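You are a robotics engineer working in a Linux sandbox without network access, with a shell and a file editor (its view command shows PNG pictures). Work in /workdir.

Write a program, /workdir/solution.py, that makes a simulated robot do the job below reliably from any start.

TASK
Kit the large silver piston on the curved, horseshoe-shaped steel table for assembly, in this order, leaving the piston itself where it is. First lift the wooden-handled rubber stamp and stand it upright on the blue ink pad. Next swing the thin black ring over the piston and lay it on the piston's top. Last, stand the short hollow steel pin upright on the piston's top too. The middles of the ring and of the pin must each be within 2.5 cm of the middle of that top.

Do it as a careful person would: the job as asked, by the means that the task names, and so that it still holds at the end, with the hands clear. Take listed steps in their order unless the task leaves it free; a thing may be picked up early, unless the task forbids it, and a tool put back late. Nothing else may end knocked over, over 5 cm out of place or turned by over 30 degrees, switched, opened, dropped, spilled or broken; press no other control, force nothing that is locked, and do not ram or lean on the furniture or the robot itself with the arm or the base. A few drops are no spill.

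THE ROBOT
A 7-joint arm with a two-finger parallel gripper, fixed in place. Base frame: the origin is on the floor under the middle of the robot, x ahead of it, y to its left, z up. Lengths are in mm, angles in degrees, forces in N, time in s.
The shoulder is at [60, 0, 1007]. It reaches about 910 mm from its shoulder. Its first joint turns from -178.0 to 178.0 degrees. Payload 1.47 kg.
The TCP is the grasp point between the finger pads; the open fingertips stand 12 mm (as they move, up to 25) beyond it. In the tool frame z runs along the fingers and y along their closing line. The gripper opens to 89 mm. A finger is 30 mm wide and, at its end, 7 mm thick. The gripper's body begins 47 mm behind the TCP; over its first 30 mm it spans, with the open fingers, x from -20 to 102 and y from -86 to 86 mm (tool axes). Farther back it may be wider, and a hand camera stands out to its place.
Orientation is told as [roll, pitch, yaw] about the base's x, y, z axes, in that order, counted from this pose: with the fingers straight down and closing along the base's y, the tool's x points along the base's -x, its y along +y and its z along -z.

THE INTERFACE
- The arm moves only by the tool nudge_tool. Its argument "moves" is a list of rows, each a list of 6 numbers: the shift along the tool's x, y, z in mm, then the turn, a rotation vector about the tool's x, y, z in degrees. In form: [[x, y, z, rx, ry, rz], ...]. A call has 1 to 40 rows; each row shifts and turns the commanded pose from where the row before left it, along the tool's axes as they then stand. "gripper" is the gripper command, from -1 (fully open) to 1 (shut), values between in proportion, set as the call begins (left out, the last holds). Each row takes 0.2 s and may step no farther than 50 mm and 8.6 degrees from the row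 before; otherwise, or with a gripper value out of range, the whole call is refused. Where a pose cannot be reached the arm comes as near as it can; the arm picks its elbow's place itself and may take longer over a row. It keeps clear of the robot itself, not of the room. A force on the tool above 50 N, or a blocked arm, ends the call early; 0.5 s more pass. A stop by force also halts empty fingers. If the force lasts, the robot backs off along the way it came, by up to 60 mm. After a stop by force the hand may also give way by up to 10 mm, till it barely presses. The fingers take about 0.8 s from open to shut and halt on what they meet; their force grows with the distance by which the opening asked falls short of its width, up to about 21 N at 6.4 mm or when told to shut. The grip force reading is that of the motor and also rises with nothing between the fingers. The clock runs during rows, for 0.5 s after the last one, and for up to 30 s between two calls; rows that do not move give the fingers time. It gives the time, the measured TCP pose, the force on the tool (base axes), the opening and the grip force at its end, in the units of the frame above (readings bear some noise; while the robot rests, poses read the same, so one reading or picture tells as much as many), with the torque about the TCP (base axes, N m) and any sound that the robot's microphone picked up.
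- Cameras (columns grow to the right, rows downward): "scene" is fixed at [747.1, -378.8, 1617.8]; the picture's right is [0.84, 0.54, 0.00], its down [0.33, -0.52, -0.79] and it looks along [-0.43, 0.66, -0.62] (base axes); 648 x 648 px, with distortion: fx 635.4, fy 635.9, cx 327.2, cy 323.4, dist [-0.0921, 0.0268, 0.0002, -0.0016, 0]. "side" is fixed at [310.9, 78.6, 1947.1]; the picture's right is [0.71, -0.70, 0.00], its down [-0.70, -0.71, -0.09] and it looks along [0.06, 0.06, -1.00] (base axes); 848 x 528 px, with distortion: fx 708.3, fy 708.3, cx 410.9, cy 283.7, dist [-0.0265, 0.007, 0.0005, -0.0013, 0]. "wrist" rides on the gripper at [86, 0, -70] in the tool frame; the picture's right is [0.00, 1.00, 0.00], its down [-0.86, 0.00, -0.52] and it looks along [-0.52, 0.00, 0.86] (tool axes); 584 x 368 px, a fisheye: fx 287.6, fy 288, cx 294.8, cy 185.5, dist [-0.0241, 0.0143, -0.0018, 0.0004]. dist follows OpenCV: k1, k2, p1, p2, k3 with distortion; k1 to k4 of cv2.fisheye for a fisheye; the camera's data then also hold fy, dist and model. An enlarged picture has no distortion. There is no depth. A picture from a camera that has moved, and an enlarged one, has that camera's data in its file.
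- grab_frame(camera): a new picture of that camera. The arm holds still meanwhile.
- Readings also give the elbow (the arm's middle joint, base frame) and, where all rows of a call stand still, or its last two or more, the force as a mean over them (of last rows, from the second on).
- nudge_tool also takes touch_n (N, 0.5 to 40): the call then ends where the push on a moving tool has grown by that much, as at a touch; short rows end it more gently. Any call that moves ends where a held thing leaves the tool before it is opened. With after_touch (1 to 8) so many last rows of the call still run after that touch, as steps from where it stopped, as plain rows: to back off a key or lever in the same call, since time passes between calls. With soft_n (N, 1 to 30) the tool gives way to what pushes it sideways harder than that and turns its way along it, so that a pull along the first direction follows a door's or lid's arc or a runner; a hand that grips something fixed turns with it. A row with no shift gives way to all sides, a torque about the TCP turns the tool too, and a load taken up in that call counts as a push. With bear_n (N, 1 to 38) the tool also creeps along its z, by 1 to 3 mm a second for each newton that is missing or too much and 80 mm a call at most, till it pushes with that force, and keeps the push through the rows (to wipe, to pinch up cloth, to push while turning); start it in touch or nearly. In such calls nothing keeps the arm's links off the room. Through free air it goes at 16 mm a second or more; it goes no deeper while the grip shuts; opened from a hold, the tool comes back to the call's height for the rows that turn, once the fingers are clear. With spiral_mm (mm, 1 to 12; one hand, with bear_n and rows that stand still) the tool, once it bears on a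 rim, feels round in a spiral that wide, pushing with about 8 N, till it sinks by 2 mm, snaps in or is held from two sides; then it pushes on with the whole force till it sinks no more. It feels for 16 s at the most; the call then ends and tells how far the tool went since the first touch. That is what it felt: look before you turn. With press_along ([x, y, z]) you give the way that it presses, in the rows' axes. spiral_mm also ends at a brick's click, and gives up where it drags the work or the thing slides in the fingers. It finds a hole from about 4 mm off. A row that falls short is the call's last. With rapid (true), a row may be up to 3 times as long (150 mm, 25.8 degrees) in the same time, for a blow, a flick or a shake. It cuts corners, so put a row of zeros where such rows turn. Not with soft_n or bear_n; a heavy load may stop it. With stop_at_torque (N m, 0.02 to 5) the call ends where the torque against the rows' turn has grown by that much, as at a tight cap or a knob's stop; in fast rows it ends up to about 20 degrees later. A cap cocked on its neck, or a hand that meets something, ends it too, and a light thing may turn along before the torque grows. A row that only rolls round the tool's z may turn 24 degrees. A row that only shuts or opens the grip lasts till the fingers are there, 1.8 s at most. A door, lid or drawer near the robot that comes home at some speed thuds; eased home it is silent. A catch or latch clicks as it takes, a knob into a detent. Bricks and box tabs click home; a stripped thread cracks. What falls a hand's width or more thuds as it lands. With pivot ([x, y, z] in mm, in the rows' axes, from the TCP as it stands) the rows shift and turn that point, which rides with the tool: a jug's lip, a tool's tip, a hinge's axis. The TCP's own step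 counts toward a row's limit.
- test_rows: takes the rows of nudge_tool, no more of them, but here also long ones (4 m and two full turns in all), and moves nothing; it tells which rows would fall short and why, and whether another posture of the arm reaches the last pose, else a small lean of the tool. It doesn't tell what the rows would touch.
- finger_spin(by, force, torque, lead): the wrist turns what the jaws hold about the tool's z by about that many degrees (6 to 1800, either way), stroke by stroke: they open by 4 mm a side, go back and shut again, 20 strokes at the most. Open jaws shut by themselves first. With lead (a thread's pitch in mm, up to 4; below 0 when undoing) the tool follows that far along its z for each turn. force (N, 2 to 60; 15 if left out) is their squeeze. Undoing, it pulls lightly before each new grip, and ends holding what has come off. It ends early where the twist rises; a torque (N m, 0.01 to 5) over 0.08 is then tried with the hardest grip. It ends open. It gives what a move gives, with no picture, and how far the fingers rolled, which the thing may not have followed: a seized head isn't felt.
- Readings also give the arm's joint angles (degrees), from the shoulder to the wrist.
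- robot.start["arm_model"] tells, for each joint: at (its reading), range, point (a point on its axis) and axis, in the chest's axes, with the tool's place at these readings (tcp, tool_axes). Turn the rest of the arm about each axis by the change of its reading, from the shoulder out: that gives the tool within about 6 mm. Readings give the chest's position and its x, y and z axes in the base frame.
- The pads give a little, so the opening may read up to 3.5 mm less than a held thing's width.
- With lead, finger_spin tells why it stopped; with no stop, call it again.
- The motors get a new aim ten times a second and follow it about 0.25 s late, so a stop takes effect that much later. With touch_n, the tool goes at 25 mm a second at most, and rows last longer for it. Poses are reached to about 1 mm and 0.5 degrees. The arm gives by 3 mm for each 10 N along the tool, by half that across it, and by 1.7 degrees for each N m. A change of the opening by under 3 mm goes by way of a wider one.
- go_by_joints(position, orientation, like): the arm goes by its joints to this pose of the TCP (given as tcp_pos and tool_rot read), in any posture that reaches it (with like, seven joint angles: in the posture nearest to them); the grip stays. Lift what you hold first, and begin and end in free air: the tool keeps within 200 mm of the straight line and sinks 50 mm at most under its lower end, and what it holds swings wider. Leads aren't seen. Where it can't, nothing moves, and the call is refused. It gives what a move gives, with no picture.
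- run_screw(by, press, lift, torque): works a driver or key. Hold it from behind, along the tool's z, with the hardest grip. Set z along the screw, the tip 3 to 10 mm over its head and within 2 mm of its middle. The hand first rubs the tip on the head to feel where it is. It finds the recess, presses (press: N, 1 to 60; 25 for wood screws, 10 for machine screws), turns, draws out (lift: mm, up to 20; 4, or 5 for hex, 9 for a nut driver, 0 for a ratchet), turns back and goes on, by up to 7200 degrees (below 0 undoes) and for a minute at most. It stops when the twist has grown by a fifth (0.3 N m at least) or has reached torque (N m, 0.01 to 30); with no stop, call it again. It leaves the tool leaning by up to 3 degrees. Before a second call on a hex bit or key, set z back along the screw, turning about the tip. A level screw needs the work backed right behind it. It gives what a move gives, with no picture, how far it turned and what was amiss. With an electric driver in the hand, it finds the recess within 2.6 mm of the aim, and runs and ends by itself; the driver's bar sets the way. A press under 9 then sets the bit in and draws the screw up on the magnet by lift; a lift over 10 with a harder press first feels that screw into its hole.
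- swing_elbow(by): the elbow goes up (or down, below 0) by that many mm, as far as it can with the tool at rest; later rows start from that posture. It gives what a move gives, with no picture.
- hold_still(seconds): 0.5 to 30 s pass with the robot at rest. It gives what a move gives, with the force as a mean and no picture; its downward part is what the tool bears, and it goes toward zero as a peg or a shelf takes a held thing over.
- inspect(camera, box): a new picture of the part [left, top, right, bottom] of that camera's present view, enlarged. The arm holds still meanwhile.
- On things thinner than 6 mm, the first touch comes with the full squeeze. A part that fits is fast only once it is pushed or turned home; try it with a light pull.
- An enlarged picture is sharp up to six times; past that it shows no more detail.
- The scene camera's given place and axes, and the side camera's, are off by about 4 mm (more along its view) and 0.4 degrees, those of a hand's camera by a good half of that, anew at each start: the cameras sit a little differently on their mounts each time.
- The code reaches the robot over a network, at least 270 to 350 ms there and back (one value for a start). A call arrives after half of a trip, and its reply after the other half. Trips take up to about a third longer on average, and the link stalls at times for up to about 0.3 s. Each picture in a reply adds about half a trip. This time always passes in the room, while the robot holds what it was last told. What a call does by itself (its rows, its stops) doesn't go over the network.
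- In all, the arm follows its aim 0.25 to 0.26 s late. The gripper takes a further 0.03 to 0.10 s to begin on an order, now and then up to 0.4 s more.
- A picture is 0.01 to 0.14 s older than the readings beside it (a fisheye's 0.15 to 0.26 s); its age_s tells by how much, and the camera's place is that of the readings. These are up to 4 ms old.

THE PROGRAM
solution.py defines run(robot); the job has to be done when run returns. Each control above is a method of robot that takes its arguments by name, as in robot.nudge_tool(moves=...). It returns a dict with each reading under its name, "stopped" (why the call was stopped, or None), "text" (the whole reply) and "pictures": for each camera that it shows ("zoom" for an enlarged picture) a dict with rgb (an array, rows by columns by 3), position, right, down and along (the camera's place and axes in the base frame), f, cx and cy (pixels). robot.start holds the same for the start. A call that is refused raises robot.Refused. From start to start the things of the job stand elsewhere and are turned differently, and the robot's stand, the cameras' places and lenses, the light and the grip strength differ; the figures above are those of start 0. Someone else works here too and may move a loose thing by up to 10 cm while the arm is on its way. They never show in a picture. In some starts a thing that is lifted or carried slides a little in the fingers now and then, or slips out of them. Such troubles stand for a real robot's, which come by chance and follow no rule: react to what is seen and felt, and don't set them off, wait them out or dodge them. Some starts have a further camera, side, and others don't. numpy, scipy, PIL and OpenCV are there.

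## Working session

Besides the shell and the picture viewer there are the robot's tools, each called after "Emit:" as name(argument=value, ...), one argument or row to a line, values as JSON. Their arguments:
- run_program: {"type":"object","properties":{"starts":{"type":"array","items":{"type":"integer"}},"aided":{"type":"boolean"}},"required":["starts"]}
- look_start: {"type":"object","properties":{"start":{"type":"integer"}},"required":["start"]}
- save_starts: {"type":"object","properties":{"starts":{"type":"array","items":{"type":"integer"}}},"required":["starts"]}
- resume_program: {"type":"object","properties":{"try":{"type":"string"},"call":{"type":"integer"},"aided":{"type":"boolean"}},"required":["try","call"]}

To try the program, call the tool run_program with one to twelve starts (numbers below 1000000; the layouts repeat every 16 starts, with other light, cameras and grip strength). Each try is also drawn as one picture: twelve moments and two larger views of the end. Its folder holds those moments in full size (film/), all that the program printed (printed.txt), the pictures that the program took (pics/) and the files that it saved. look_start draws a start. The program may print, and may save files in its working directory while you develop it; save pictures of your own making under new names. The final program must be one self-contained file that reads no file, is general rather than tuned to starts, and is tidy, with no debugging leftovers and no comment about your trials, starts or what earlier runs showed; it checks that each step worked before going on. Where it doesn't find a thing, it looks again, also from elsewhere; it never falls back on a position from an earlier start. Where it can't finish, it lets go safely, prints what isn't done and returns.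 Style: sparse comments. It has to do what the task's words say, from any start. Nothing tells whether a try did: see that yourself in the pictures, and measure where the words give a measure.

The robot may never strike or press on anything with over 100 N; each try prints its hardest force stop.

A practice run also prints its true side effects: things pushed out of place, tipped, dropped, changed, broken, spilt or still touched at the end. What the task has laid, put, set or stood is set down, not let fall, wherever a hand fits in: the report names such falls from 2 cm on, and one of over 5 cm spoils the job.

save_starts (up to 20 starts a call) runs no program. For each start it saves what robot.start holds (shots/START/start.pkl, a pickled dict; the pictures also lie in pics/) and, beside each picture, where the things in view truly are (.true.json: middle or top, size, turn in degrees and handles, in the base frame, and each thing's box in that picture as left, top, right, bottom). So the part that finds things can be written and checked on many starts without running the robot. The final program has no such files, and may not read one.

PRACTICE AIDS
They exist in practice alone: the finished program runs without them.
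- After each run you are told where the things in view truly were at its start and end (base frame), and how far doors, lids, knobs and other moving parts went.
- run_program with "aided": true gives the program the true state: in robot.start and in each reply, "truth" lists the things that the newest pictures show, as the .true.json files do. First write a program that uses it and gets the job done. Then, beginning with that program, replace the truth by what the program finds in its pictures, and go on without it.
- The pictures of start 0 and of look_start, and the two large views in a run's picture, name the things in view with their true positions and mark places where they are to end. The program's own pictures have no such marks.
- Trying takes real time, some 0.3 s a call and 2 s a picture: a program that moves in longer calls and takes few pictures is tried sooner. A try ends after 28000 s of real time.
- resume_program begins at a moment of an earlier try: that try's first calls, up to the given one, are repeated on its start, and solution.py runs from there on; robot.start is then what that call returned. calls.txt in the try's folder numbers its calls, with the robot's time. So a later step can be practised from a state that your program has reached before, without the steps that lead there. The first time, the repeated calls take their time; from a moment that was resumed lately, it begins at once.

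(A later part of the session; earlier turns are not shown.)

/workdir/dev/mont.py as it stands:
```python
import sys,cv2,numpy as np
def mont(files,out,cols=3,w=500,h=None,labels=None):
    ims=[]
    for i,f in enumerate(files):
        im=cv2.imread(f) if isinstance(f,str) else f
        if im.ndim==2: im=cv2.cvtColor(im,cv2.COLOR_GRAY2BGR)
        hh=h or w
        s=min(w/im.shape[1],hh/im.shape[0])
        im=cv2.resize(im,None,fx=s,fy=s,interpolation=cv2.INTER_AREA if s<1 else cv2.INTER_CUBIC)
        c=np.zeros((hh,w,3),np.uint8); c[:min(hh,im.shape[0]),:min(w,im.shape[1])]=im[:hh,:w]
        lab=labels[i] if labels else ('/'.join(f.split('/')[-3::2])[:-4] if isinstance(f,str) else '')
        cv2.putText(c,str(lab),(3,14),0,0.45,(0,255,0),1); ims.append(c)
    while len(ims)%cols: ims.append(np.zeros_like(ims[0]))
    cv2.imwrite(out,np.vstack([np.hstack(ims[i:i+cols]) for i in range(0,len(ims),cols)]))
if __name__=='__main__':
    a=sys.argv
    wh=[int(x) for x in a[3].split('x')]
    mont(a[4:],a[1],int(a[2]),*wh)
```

Emit:
run_program(
  starts=[428,429,430,431,432,433,434,435,436,437,443,439],
)

```text
start 428: the program ran to its end; ended at 168 s after 86 calls; force stops 0; side effects: none; picture: runs/047_start428/film.png
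truly, at the start (base frame, mm): rubber stamp middle [665.0, 105.0, 1103.0], turned 0.0 degrees; ink pad middle [260.0, 240.0, 951.0], turned -160.0 degrees; piston ring middle [473.0, 142.0, 947.0], turned 24.0 degrees; large piston middle [665.0, 105.0, 1007.0], turned 25.0 degrees; piston pin middle [295.0, 142.0, 975.0], turned 119.0 degrees; gauge plunger middle [40.0, -340.0, 1122.0], slid to -0.0 (shut 0.0, open 28.0)
truly, at the end (base frame, mm): rubber stamp middle [260.0, 240.0, 993.0], turned -40.0 degrees; ink pad middle [260.0, 240.0, 951.0], turned -160.0 degrees; piston ring middle [664.0, 105.0, 1071.0], turned 46.0 degrees; large piston middle [665.0, 105.0, 1007.0], turned 25.0 degrees; piston pin middle [664.0, 106.0, 1097.0], turned -134.0 degrees
truly, parts that move: gauge plunger slides from 0 (shut) to 28 (open) mm: -0 at the start, -0 to -0 on the way, -0 at the end

start 429: the program ran to its end; ended at 206 s after 104 calls; force stops 0; side effects: none; picture: runs/047_start429/film.png
truly, at the start (base frame, mm): rubber stamp middle [665.0, 105.0, 1103.0], turned 0.0 degrees; ink pad middle [167.0, 271.0, 951.0], turned 110.0 degrees; piston ring middle [289.0, 235.0, 947.0], turned 16.0 degrees; large piston middle [665.0, 105.0, 1007.0], turned 25.0 degrees; piston pin middle [406.0, 129.0, 975.0], turned -110.0 degrees
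truly, at the end (base frame, mm): rubber stamp middle [164.0, 267.0, 993.0], turned -71.0 degrees; ink pad middle [167.0, 271.0, 951.0], turned 110.0 degrees; piston ring middle [667.0, 105.0, 1071.0], turned -45.0 degrees; large piston middle [665.0, 105.0, 1007.0], turned 25.0 degrees; piston pin middle [664.0, 106.0, 1097.0], turned -117.0 degrees

start 430: the program ran to its end; ended at 174 s after 86 calls; force stops 0; side effects: none; picture: runs/047_start430/film.png
truly, at the start (base frame, mm): rubber stamp middle [105.0, -615.0, 1103.0], turned -90.0 degrees; ink pad middle [248.0, -229.0, 951.0], turned -22.0 degrees; piston ring middle [124.0, -361.0, 947.0], turned -38.0 degrees; large piston middle [105.0, -615.0, 1007.0], turned -65.0 degrees; piston pin middle [263.0, -122.0, 975.0], turned 78.0 degrees
truly, at the end (base frame, mm): rubber stamp middle [248.0, -228.0, 993.0], turned 165.0 degrees; ink pad middle [248.0, -229.0, 951.0], turned -22.0 degrees; piston ring middle [105.0, -614.0, 1071.0], turned -20.0 degrees; large piston middle [105.0, -615.0, 1007.0], turned -65.0 degrees; piston pin middle [107.0, -616.0, 1097.0], turned 134.0 degrees

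start 431: the program ran to its end; ended at 169 s after 84 calls; force stops 0; side effects: none; picture: runs/047_start431/film.png
truly, at the start (base frame, mm): rubber stamp middle [615.0, 105.0, 1103.0], turned 0.0 degrees; ink pad middle [234.0, 221.0, 951.0], turned -67.0 degrees; piston ring middle [421.0, 177.0, 947.0], turned 78.0 degrees; large piston middle [615.0, 105.0, 1007.0], turned 25.0 degrees; piston pin middle [144.0, 287.0, 975.0], turned 122.0 degrees
truly, at the end (base frame, mm): rubber stamp middle [234.0, 221.0, 993.0], turned -89.0 degrees; ink pad middle [234.0, 221.0, 951.0], turned -67.0 degrees; piston ring middle [614.0, 104.0, 1071.0], turned 74.0 degrees; large piston middle [615.0, 105.0, 1007.0], turned 25.0 degrees; piston pin middle [611.0, 105.0, 1097.0], turned -43.0 degrees

start 432: the program ran to its end; ended at 202 s after 104 calls; force stops 0; side effects: none; picture: runs/047_start432/film.png
truly, at the start (base frame, mm): rubber stamp middle [615.0, 105.0, 1103.0], turned 0.0 degrees; ink pad middle [266.0, 219.0, 951.0], turned 29.0 degrees; piston ring middle [447.0, 122.0, 947.0], turned -75.0 degrees; large piston middle [615.0, 105.0, 1007.0], turned 25.0 degrees; piston pin middle [121.0, 239.0, 975.0], turned -107.0 degrees
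truly, at the end (base frame, mm): rubber stamp middle [268.0, 231.0, 993.0], turned 176.0 degrees; ink pad middle [266.0, 219.0, 951.0], turned 29.0 degrees; piston ring middle [616.0, 106.0, 1071.0], turned -92.0 degrees; large piston middle [615.0, 105.0, 1007.0], turned 25.0 degrees; piston pin middle [614.0, 107.0, 1097.0], turned -103.0 degrees

start 433: the program ran to its end; ended at 177 s after 88 calls; force stops 0; side effects: none; picture: runs/047_start433/film.png
truly, at the start (base frame, mm): rubber stamp middle [615.0, 105.0, 1103.0], turned 0.0 degrees; ink pad middle [94.0, 329.0, 951.0], turned 62.0 degrees; piston ring middle [393.0, 108.0, 947.0], turned 43.0 degrees; large piston middle [615.0, 105.0, 1007.0], turned 25.0 degrees; piston pin middle [207.0, 218.0, 975.0], turned -175.0 degrees
truly, at the end (base frame, mm): rubber stamp middle [97.0, 324.0, 993.0], turned -146.0 degrees; ink pad middle [94.0, 329.0, 951.0], turned 62.0 degrees; piston ring middle [618.0, 103.0, 1071.0], turned 43.0 degrees; large piston middle [615.0, 105.0, 1007.0], turned 25.0 degrees; piston pin middle [613.0, 101.0, 1097.0], turned 29.0 degrees

start 434: the program ran to its end; ended at 303 s after 157 calls; force stops 0; side effects: none; picture: runs/047_start434/film.png
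truly, at the start (base frame, mm): rubber stamp middle [665.0, 105.0, 1103.0], turned 0.0 degrees; ink pad middle [330.0, 249.0, 951.0], turned 126.0 degrees; piston ring middle [460.0, 142.0, 947.0], turned -141.0 degrees; large piston middle [665.0, 105.0, 1007.0], turned 25.0 degrees; piston pin middle [175.0, 310.0, 975.0], turned -85.0 degrees; gauge plunger middle [40.0, -340.0, 1122.0], slid to -0.0 (shut 0.0, open 28.0); small piston middle [500.0, -310.0, 932.0], turned -10.0 degrees
truly, at the end (base frame, mm): rubber stamp middle [328.0, 245.0, 993.0], turned -47.0 degrees; ink pad middle [330.0, 249.0, 951.0], turned 126.0 degrees; piston ring middle [672.0, 104.0, 1071.0], turned -160.0 degrees; large piston middle [665.0, 105.0, 1007.0], turned 25.0 degrees; piston pin middle [666.0, 107.0, 1097.0], turned -110.0 degrees
truly, parts that move: gauge plunger slides from 0 (shut) to 28 (open) mm: -0 at the start, -0 to -0 on the way, -0 at the end

start 435: the program ran to its end; ended at 168 s after 84 calls; force stops 0; side effects: none; picture: runs/047_start435/film.png
truly, at the start (base frame, mm): rubber stamp middle [665.0, 105.0, 1103.0], turned 0.0 degrees; ink pad middle [229.0, 262.0, 951.0], turned -46.0 degrees; piston ring middle [442.0, 178.0, 947.0], turned 130.0 degrees; large piston middle [665.0, 105.0, 1007.0], turned 25.0 degrees; piston pin middle [376.0, 290.0, 975.0], turned 31.0 degrees; small piston middle [500.0, -310.0, 932.0], turned -10.0 degrees; small piston middle [615.0, -315.0, 932.0], turned -3.0 degrees
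truly, at the end (base frame, mm): rubber stamp middle [229.0, 262.0, 993.0], turned -42.0 degrees; ink pad middle [229.0, 262.0, 951.0], turned -46.0 degrees; piston ring middle [671.0, 110.0, 1071.0], turned 160.0 degrees; large piston middle [665.0, 105.0, 1007.0], turned 25.0 degrees; piston pin middle [661.0, 105.0, 1097.0], turned -2.0 degrees

start 436: the program ran to its end; ended at 170 s after 84 calls; force stops 0; side effects: none; picture: runs/047_start436/film.png
truly, at the start (base frame, mm): rubber stamp middle [665.0, 105.0, 1103.0], turned 0.0 degrees; ink pad middle [178.0, 308.0, 951.0], turned -136.0 degrees; piston ring middle [506.0, 84.0, 947.0], turned 48.0 degrees; large piston middle [665.0, 105.0, 1007.0], turned 25.0 degrees; piston pin middle [357.0, 242.0, 975.0], turned 6.0 degrees
truly, at the end (base frame, mm): rubber stamp middle [180.0, 308.0, 993.0], turned 59.0 degrees; ink pad middle [178.0, 308.0, 951.0], turned -136.0 degrees; piston ring middle [670.0, 106.0, 1071.0], turned 46.0 degrees; large piston middle [665.0, 105.0, 1007.0], turned 25.0 degrees; piston pin middle [664.0, 100.0, 1097.0], turned -23.0 degrees

start 437: the program ran to its end; ended at 176 s after 86 calls; force stops 0; side effects: none; picture: runs/047_start437/film.png
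truly, at the start (base frame, mm): rubber stamp middle [665.0, 105.0, 1103.0], turned 0.0 degrees; ink pad middle [176.0, 357.0, 951.0], turned 158.0 degrees; piston ring middle [416.0, 172.0, 947.0], turned -76.0 degrees; large piston middle [665.0, 105.0, 1007.0], turned 25.0 degrees; piston pin middle [153.0, 254.0, 975.0], turned 40.0 degrees
truly, at the end (base frame, mm): rubber stamp middle [177.0, 356.0, 993.0], turned -18.0 degrees; ink pad middle [176.0, 358.0, 951.0], turned 158.0 degrees; piston ring middle [673.0, 102.0, 1071.0], turned -139.0 degrees; large piston middle [665.0, 105.0, 1007.0], turned 25.0 degrees; piston pin middle [664.0, 104.0, 1097.0], turned 111.0 degrees

start 443: the program ran to its end; ended at 167 s after 85 calls; force stops 0; side effects: none; picture: runs/047_start443/film.png
truly, at the start (base frame, mm): rubber stamp middle [615.0, 105.0, 1103.0], turned 0.0 degrees; ink pad middle [421.0, 152.0, 951.0], turned -46.0 degrees; piston ring middle [274.0, 170.0, 947.0], turned 89.0 degrees; large piston middle [615.0, 105.0, 1007.0], turned 25.0 degrees; piston pin middle [188.0, 176.0, 975.0], turned 152.0 degrees
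truly, at the end (base frame, mm): rubber stamp middle [419.0, 151.0, 993.0], turned -48.0 degrees; ink pad middle [421.0, 152.0, 951.0], turned -46.0 degrees; piston ring middle [617.0, 102.0, 1071.0], turned -11.0 degrees; large piston middle [615.0, 105.0, 1007.0], turned 25.0 degrees; piston pin middle [613.0, 102.0, 1097.0], turned -128.0 degrees

start 439: the program ran to its end; ended at 162 s after 83 calls; force stops 0; side effects: none; picture: runs/047_start439/film.png
truly, at the start (base frame, mm): rubber stamp middle [615.0, 105.0, 1103.0], turned 0.0 degrees; ink pad middle [100.0, 351.0, 951.0], turned -6.0 degrees; piston ring middle [426.0, 178.0, 947.0], turned -114.0 degrees; large piston middle [615.0, 105.0, 1007.0], turned 25.0 degrees; piston pin middle [320.0, 294.0, 975.0], turned -109.0 degrees
truly, at the end (base frame, mm): rubber stamp middle [102.0, 350.0, 993.0], turned -7.0 degrees; ink pad middle [100.0, 352.0, 951.0], turned -6.0 degrees; piston ring middle [615.0, 108.0, 1071.0], turned -118.0 degrees; large piston middle [615.0, 105.0, 1007.0], turned 25.0 degrees; piston pin middle [614.0, 107.0, 1097.0], turned -147.0 degrees
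```

```bash
cd /workdir; md5sum solution.py dev/final_v4.py runs/047_start434/solution.py; for s in 429 432 434; do echo "== $s"; awk '{printf "%s ", substr($4,1,1) ($4=="nudge_tool" ? "" : substr($4,2,1))}' runs/047_start$s/calls.txt; echo; ls runs/047_start$s/pics/*zoom.png | wc -l; cat runs/047_start$s/printed.txt; done; python dev/mont.py view/a.png 8 190x190 $(ls runs/047_start429/pics/*zoom.png | tail -n +4) ; python dev/mont.py view/b.png 8 190x190 $(ls runs/047_start432/pics/*zoom.png | tail -n +4); python dev/mont.py view/c.png 8 190x190 $(ls runs/047_start434/pics/*zoom.png | tail -n +4)
```

```text
6527bcb0a91488d3935a7d2b3db3c5dd  solution.py
6527bcb0a91488d3935a7d2b3db3c5dd  dev/final_v4.py
6527bcb0a91488d3935a7d2b3db3c5dd  runs/047_start434/solution.py
== 429
go gr in go gr in go gr in go gr in go gr in go n n gr n n n n n gr n n gr n n n go gr in go gr in go n n gr n n n n n n gr n n n n n go gr in go gr in n n gr n n n n n n n go gr go gr go gr in go n n gr n n n n n gr n n gr in n n n gr in go gr in go gr in gr in n 
15
== 432
go gr in go gr in go gr in go gr in go gr in n n gr n n n n n n gr n n gr n n n go gr in go gr in go n n gr n n n n n n gr n n n n n go gr in go gr in go n n gr n n n n n n n go gr go gr go gr in go n n gr n n n n n gr n n n n n go gr in go gr in go gr in gr in n 
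14
== 434
go gr in go gr in go gr in go gr in go gr in go n n gr n n n n n gr n n gr n n n go gr in go gr in go n n gr n n n n n n n go gr go gr go gr in go n n gr n n n n n n gr n n n n n go gr in go gr in go n n gr n n n n n n n go gr go gr go gr in go n n gr n n n n n n n go gr go gr go gr in go n n gr n n n n n n n go gr go gr go gr in go n n gr n n n n n gr n n n n n gr in go gr in go gr in gr in n 
17
```

View /workdir/view/a.png

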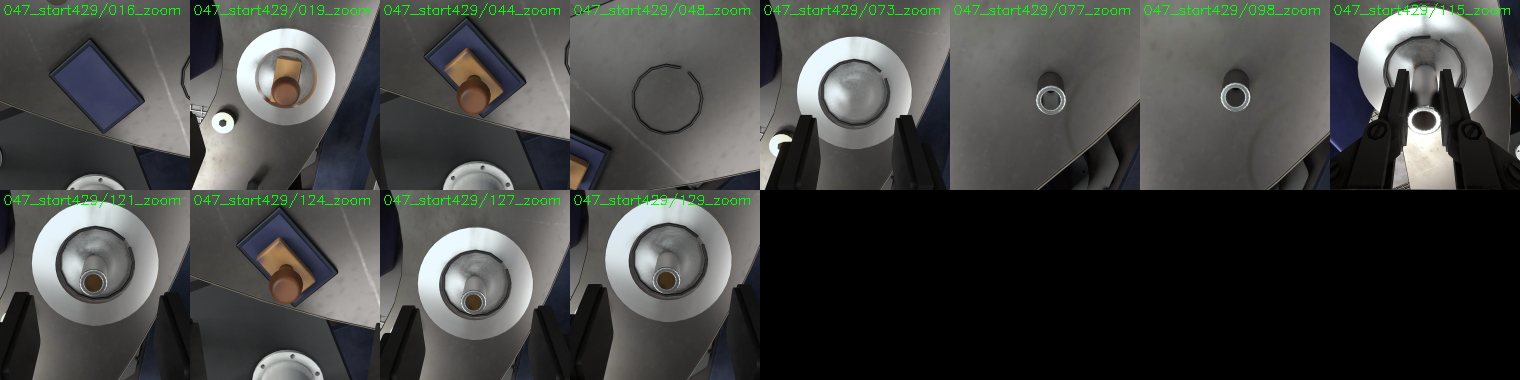

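View /workdir/view/b.png

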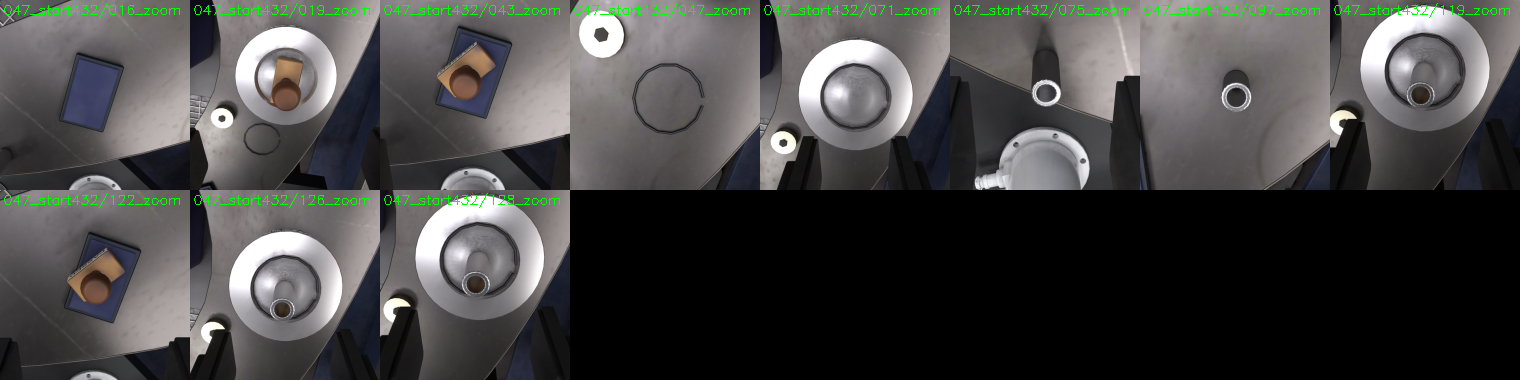

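View /workdir/view/c.png

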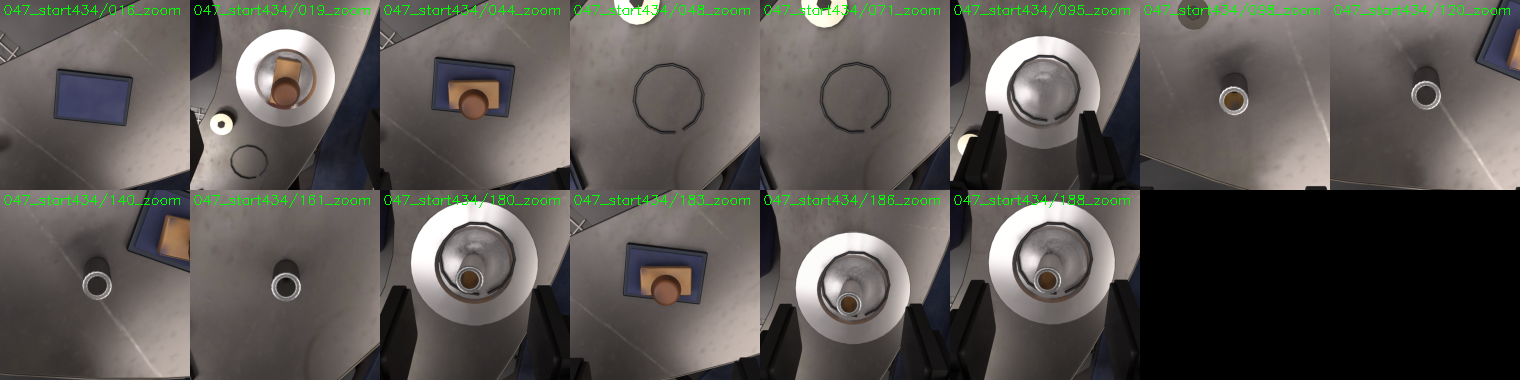

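View /workdir/runs/047_start434/film.png

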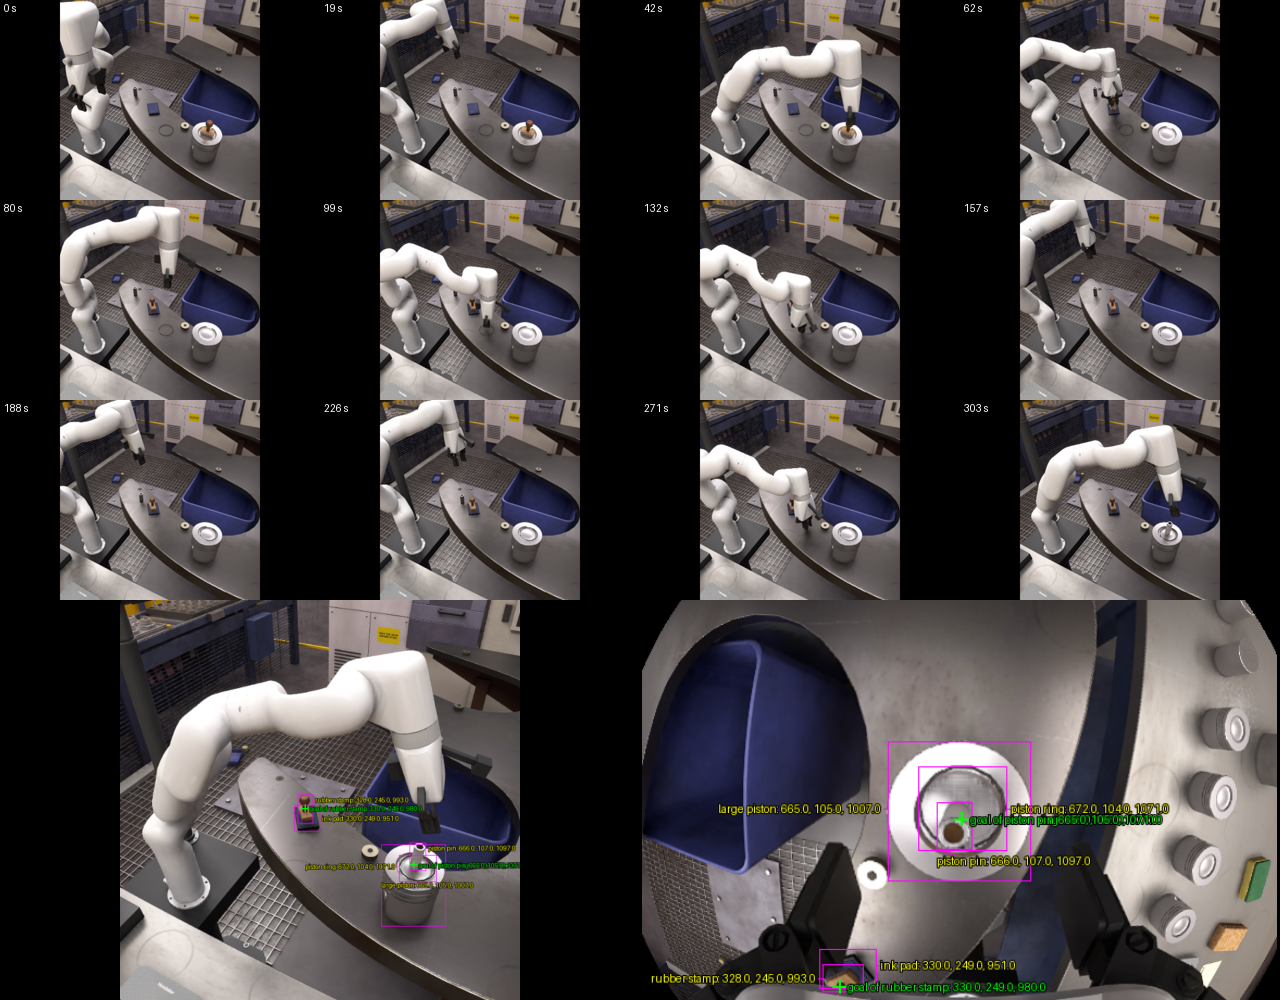

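Emit:
run_program(
  starts=[438,440,441,442],
)

```text
start 438: the program ran to its end; ended at 261 s after 124 calls; force stops 0; side effects: none; picture: runs/048_start438/film.png
truly, at the start (base frame, mm): rubber stamp middle [615.0, 105.0, 1103.0], turned 0.0 degrees; ink pad middle [155.0, 302.0, 951.0], turned 51.0 degrees; piston ring middle [383.0, 142.0, 947.0], turned -10.0 degrees; large piston middle [615.0, 105.0, 1007.0], turned 25.0 degrees; piston pin middle [240.0, 339.0, 975.0], turned -109.0 degrees
truly, at the end (base frame, mm): rubber stamp middle [156.0, 298.0, 993.0], turned -156.0 degrees; ink pad middle [155.0, 302.0, 951.0], turned 51.0 degrees; piston ring middle [613.0, 106.0, 1071.0], turned 11.0 degrees; large piston middle [615.0, 105.0, 1007.0], turned 25.0 degrees; piston pin middle [614.0, 109.0, 1097.0], turned -110.0 degrees

start 440: the program ran to its end; ended at 170 s after 85 calls; force stops 0; side effects: none; picture: runs/048_start440/film.png
truly, at the start (base frame, mm): rubber stamp middle [665.0, 105.0, 1103.0], turned 0.0 degrees; ink pad middle [243.0, 305.0, 951.0], turned 127.0 degrees; piston ring middle [399.0, 232.0, 947.0], turned 132.0 degrees; large piston middle [665.0, 105.0, 1007.0], turned 25.0 degrees; piston pin middle [509.0, 54.0, 975.0], turned -11.0 degrees; gauge plunger middle [40.0, -340.0, 1122.0], slid to -0.0 (shut 0.0, open 28.0)
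truly, at the end (base frame, mm): rubber stamp middle [239.0, 297.0, 993.0], turned -50.0 degrees; ink pad middle [243.0, 305.0, 951.0], turned 127.0 degrees; piston ring middle [664.0, 105.0, 1071.0], turned 127.0 degrees; large piston middle [665.0, 105.0, 1007.0], turned 25.0 degrees; piston pin middle [663.0, 106.0, 1097.0], turned -21.0 degrees
truly, parts that move: gauge plunger slides from 0 (shut) to 28 (open) mm: -0 at the start, -0 to -0 on the way, -0 at the end

start 441: the program ran to its end; ended at 165 s after 86 calls; force stops 0; side effects: none; picture: runs/048_start441/film.png
truly, at the start (base frame, mm): rubber stamp middle [665.0, 105.0, 1103.0], turned 0.0 degrees; ink pad middle [275.0, 174.0, 951.0], turned -177.0 degrees; piston ring middle [467.0, 154.0, 947.0], turned 166.0 degrees; large piston middle [665.0, 105.0, 1007.0], turned 25.0 degrees; piston pin middle [473.0, 56.0, 975.0], turned 179.0 degrees; small piston middle [500.0, -310.0, 932.0], turned -10.0 degrees
truly, at the end (base frame, mm): rubber stamp middle [276.0, 172.0, 993.0], turned 169.0 degrees; ink pad middle [275.0, 174.0, 951.0], turned -177.0 degrees; piston ring middle [666.0, 107.0, 1071.0], turned -169.0 degrees; large piston middle [665.0, 105.0, 1007.0], turned 25.0 degrees; piston pin middle [665.0, 105.0, 1097.0], turned -179.0 degrees

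start 442: the program ran to its end; ended at 180 s after 87 calls; force stops 0; side effects: none; picture: runs/048_start442/film.png
truly, at the start (base frame, mm): rubber stamp middle [665.0, 105.0, 1103.0], turned 0.0 degrees; ink pad middle [187.0, 332.0, 951.0], turned 99.0 degrees; piston ring middle [471.0, 111.0, 947.0], turned 49.0 degrees; large piston middle [665.0, 105.0, 1007.0], turned 25.0 degrees; piston pin middle [190.0, 201.0, 975.0], turned 135.0 degrees
truly, at the end (base frame, mm): rubber stamp middle [185.0, 334.0, 993.0], turned 102.0 degrees; ink pad middle [187.0, 332.0, 951.0], turned 99.0 degrees; piston ring middle [662.0, 103.0, 1071.0], turned 58.0 degrees; large piston middle [665.0, 105.0, 1007.0], turned 25.0 degrees; piston pin middle [663.0, 107.0, 1097.0], turned -45.0 degrees
```

```bash
cd /workdir; md5sum solution.py runs/047_start428/solution.py runs/048_start438/solution.py; grep -c 'truth\|open(\|pickle' solution.py; cat runs/04[78]_*/printed.txt | wc -c; awk '{printf "%s ", substr($4,1,1) ($4=="nudge_tool" ? "" : substr($4,2,1))}' runs/048_start438/calls.txt; echo; python dev/mont.py view/a.png 8 190x190 $(ls runs/048_start438/pics/*zoom.png | tail -n +4)
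```

```text
6527bcb0a91488d3935a7d2b3db3c5dd  solution.py
6527bcb0a91488d3935a7d2b3db3c5dd  runs/047_start428/solution.py
6527bcb0a91488d3935a7d2b3db3c5dd  runs/048_start438/solution.py
0
0
go gr in go gr in go gr in go gr in go gr in n n gr n n n n n n gr n n gr n n n go gr in go gr in go n n gr n n n n n n n n go gr go gr go gr in go n n gr n n n n n n n go gr go gr go gr in go n n gr n n n n n n gr n n n n n go gr in go gr in n n gr n n n n n gr n n gr in n n n go gr in go gr in go gr in gr in n 
```

View /workdir/view/a.png

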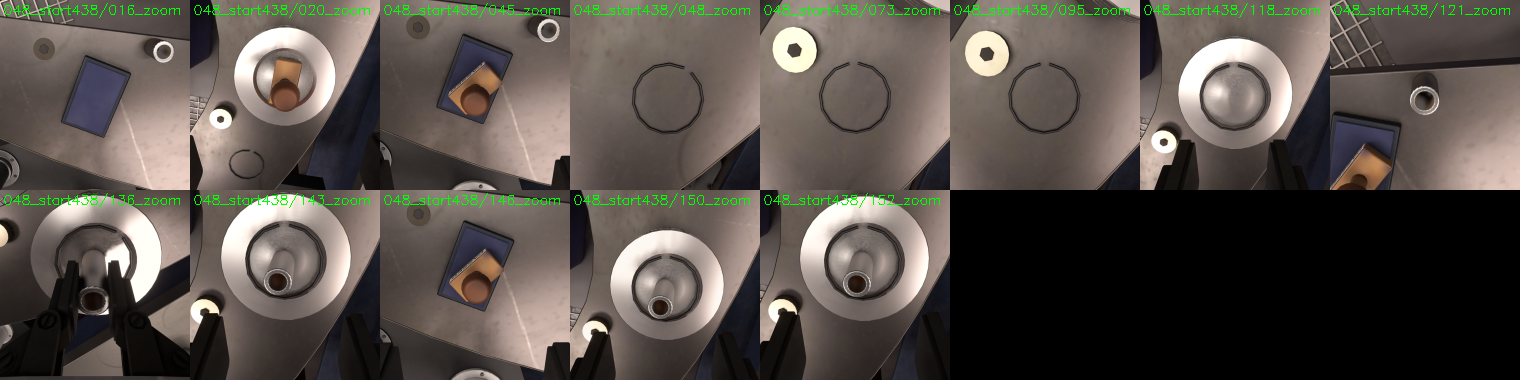

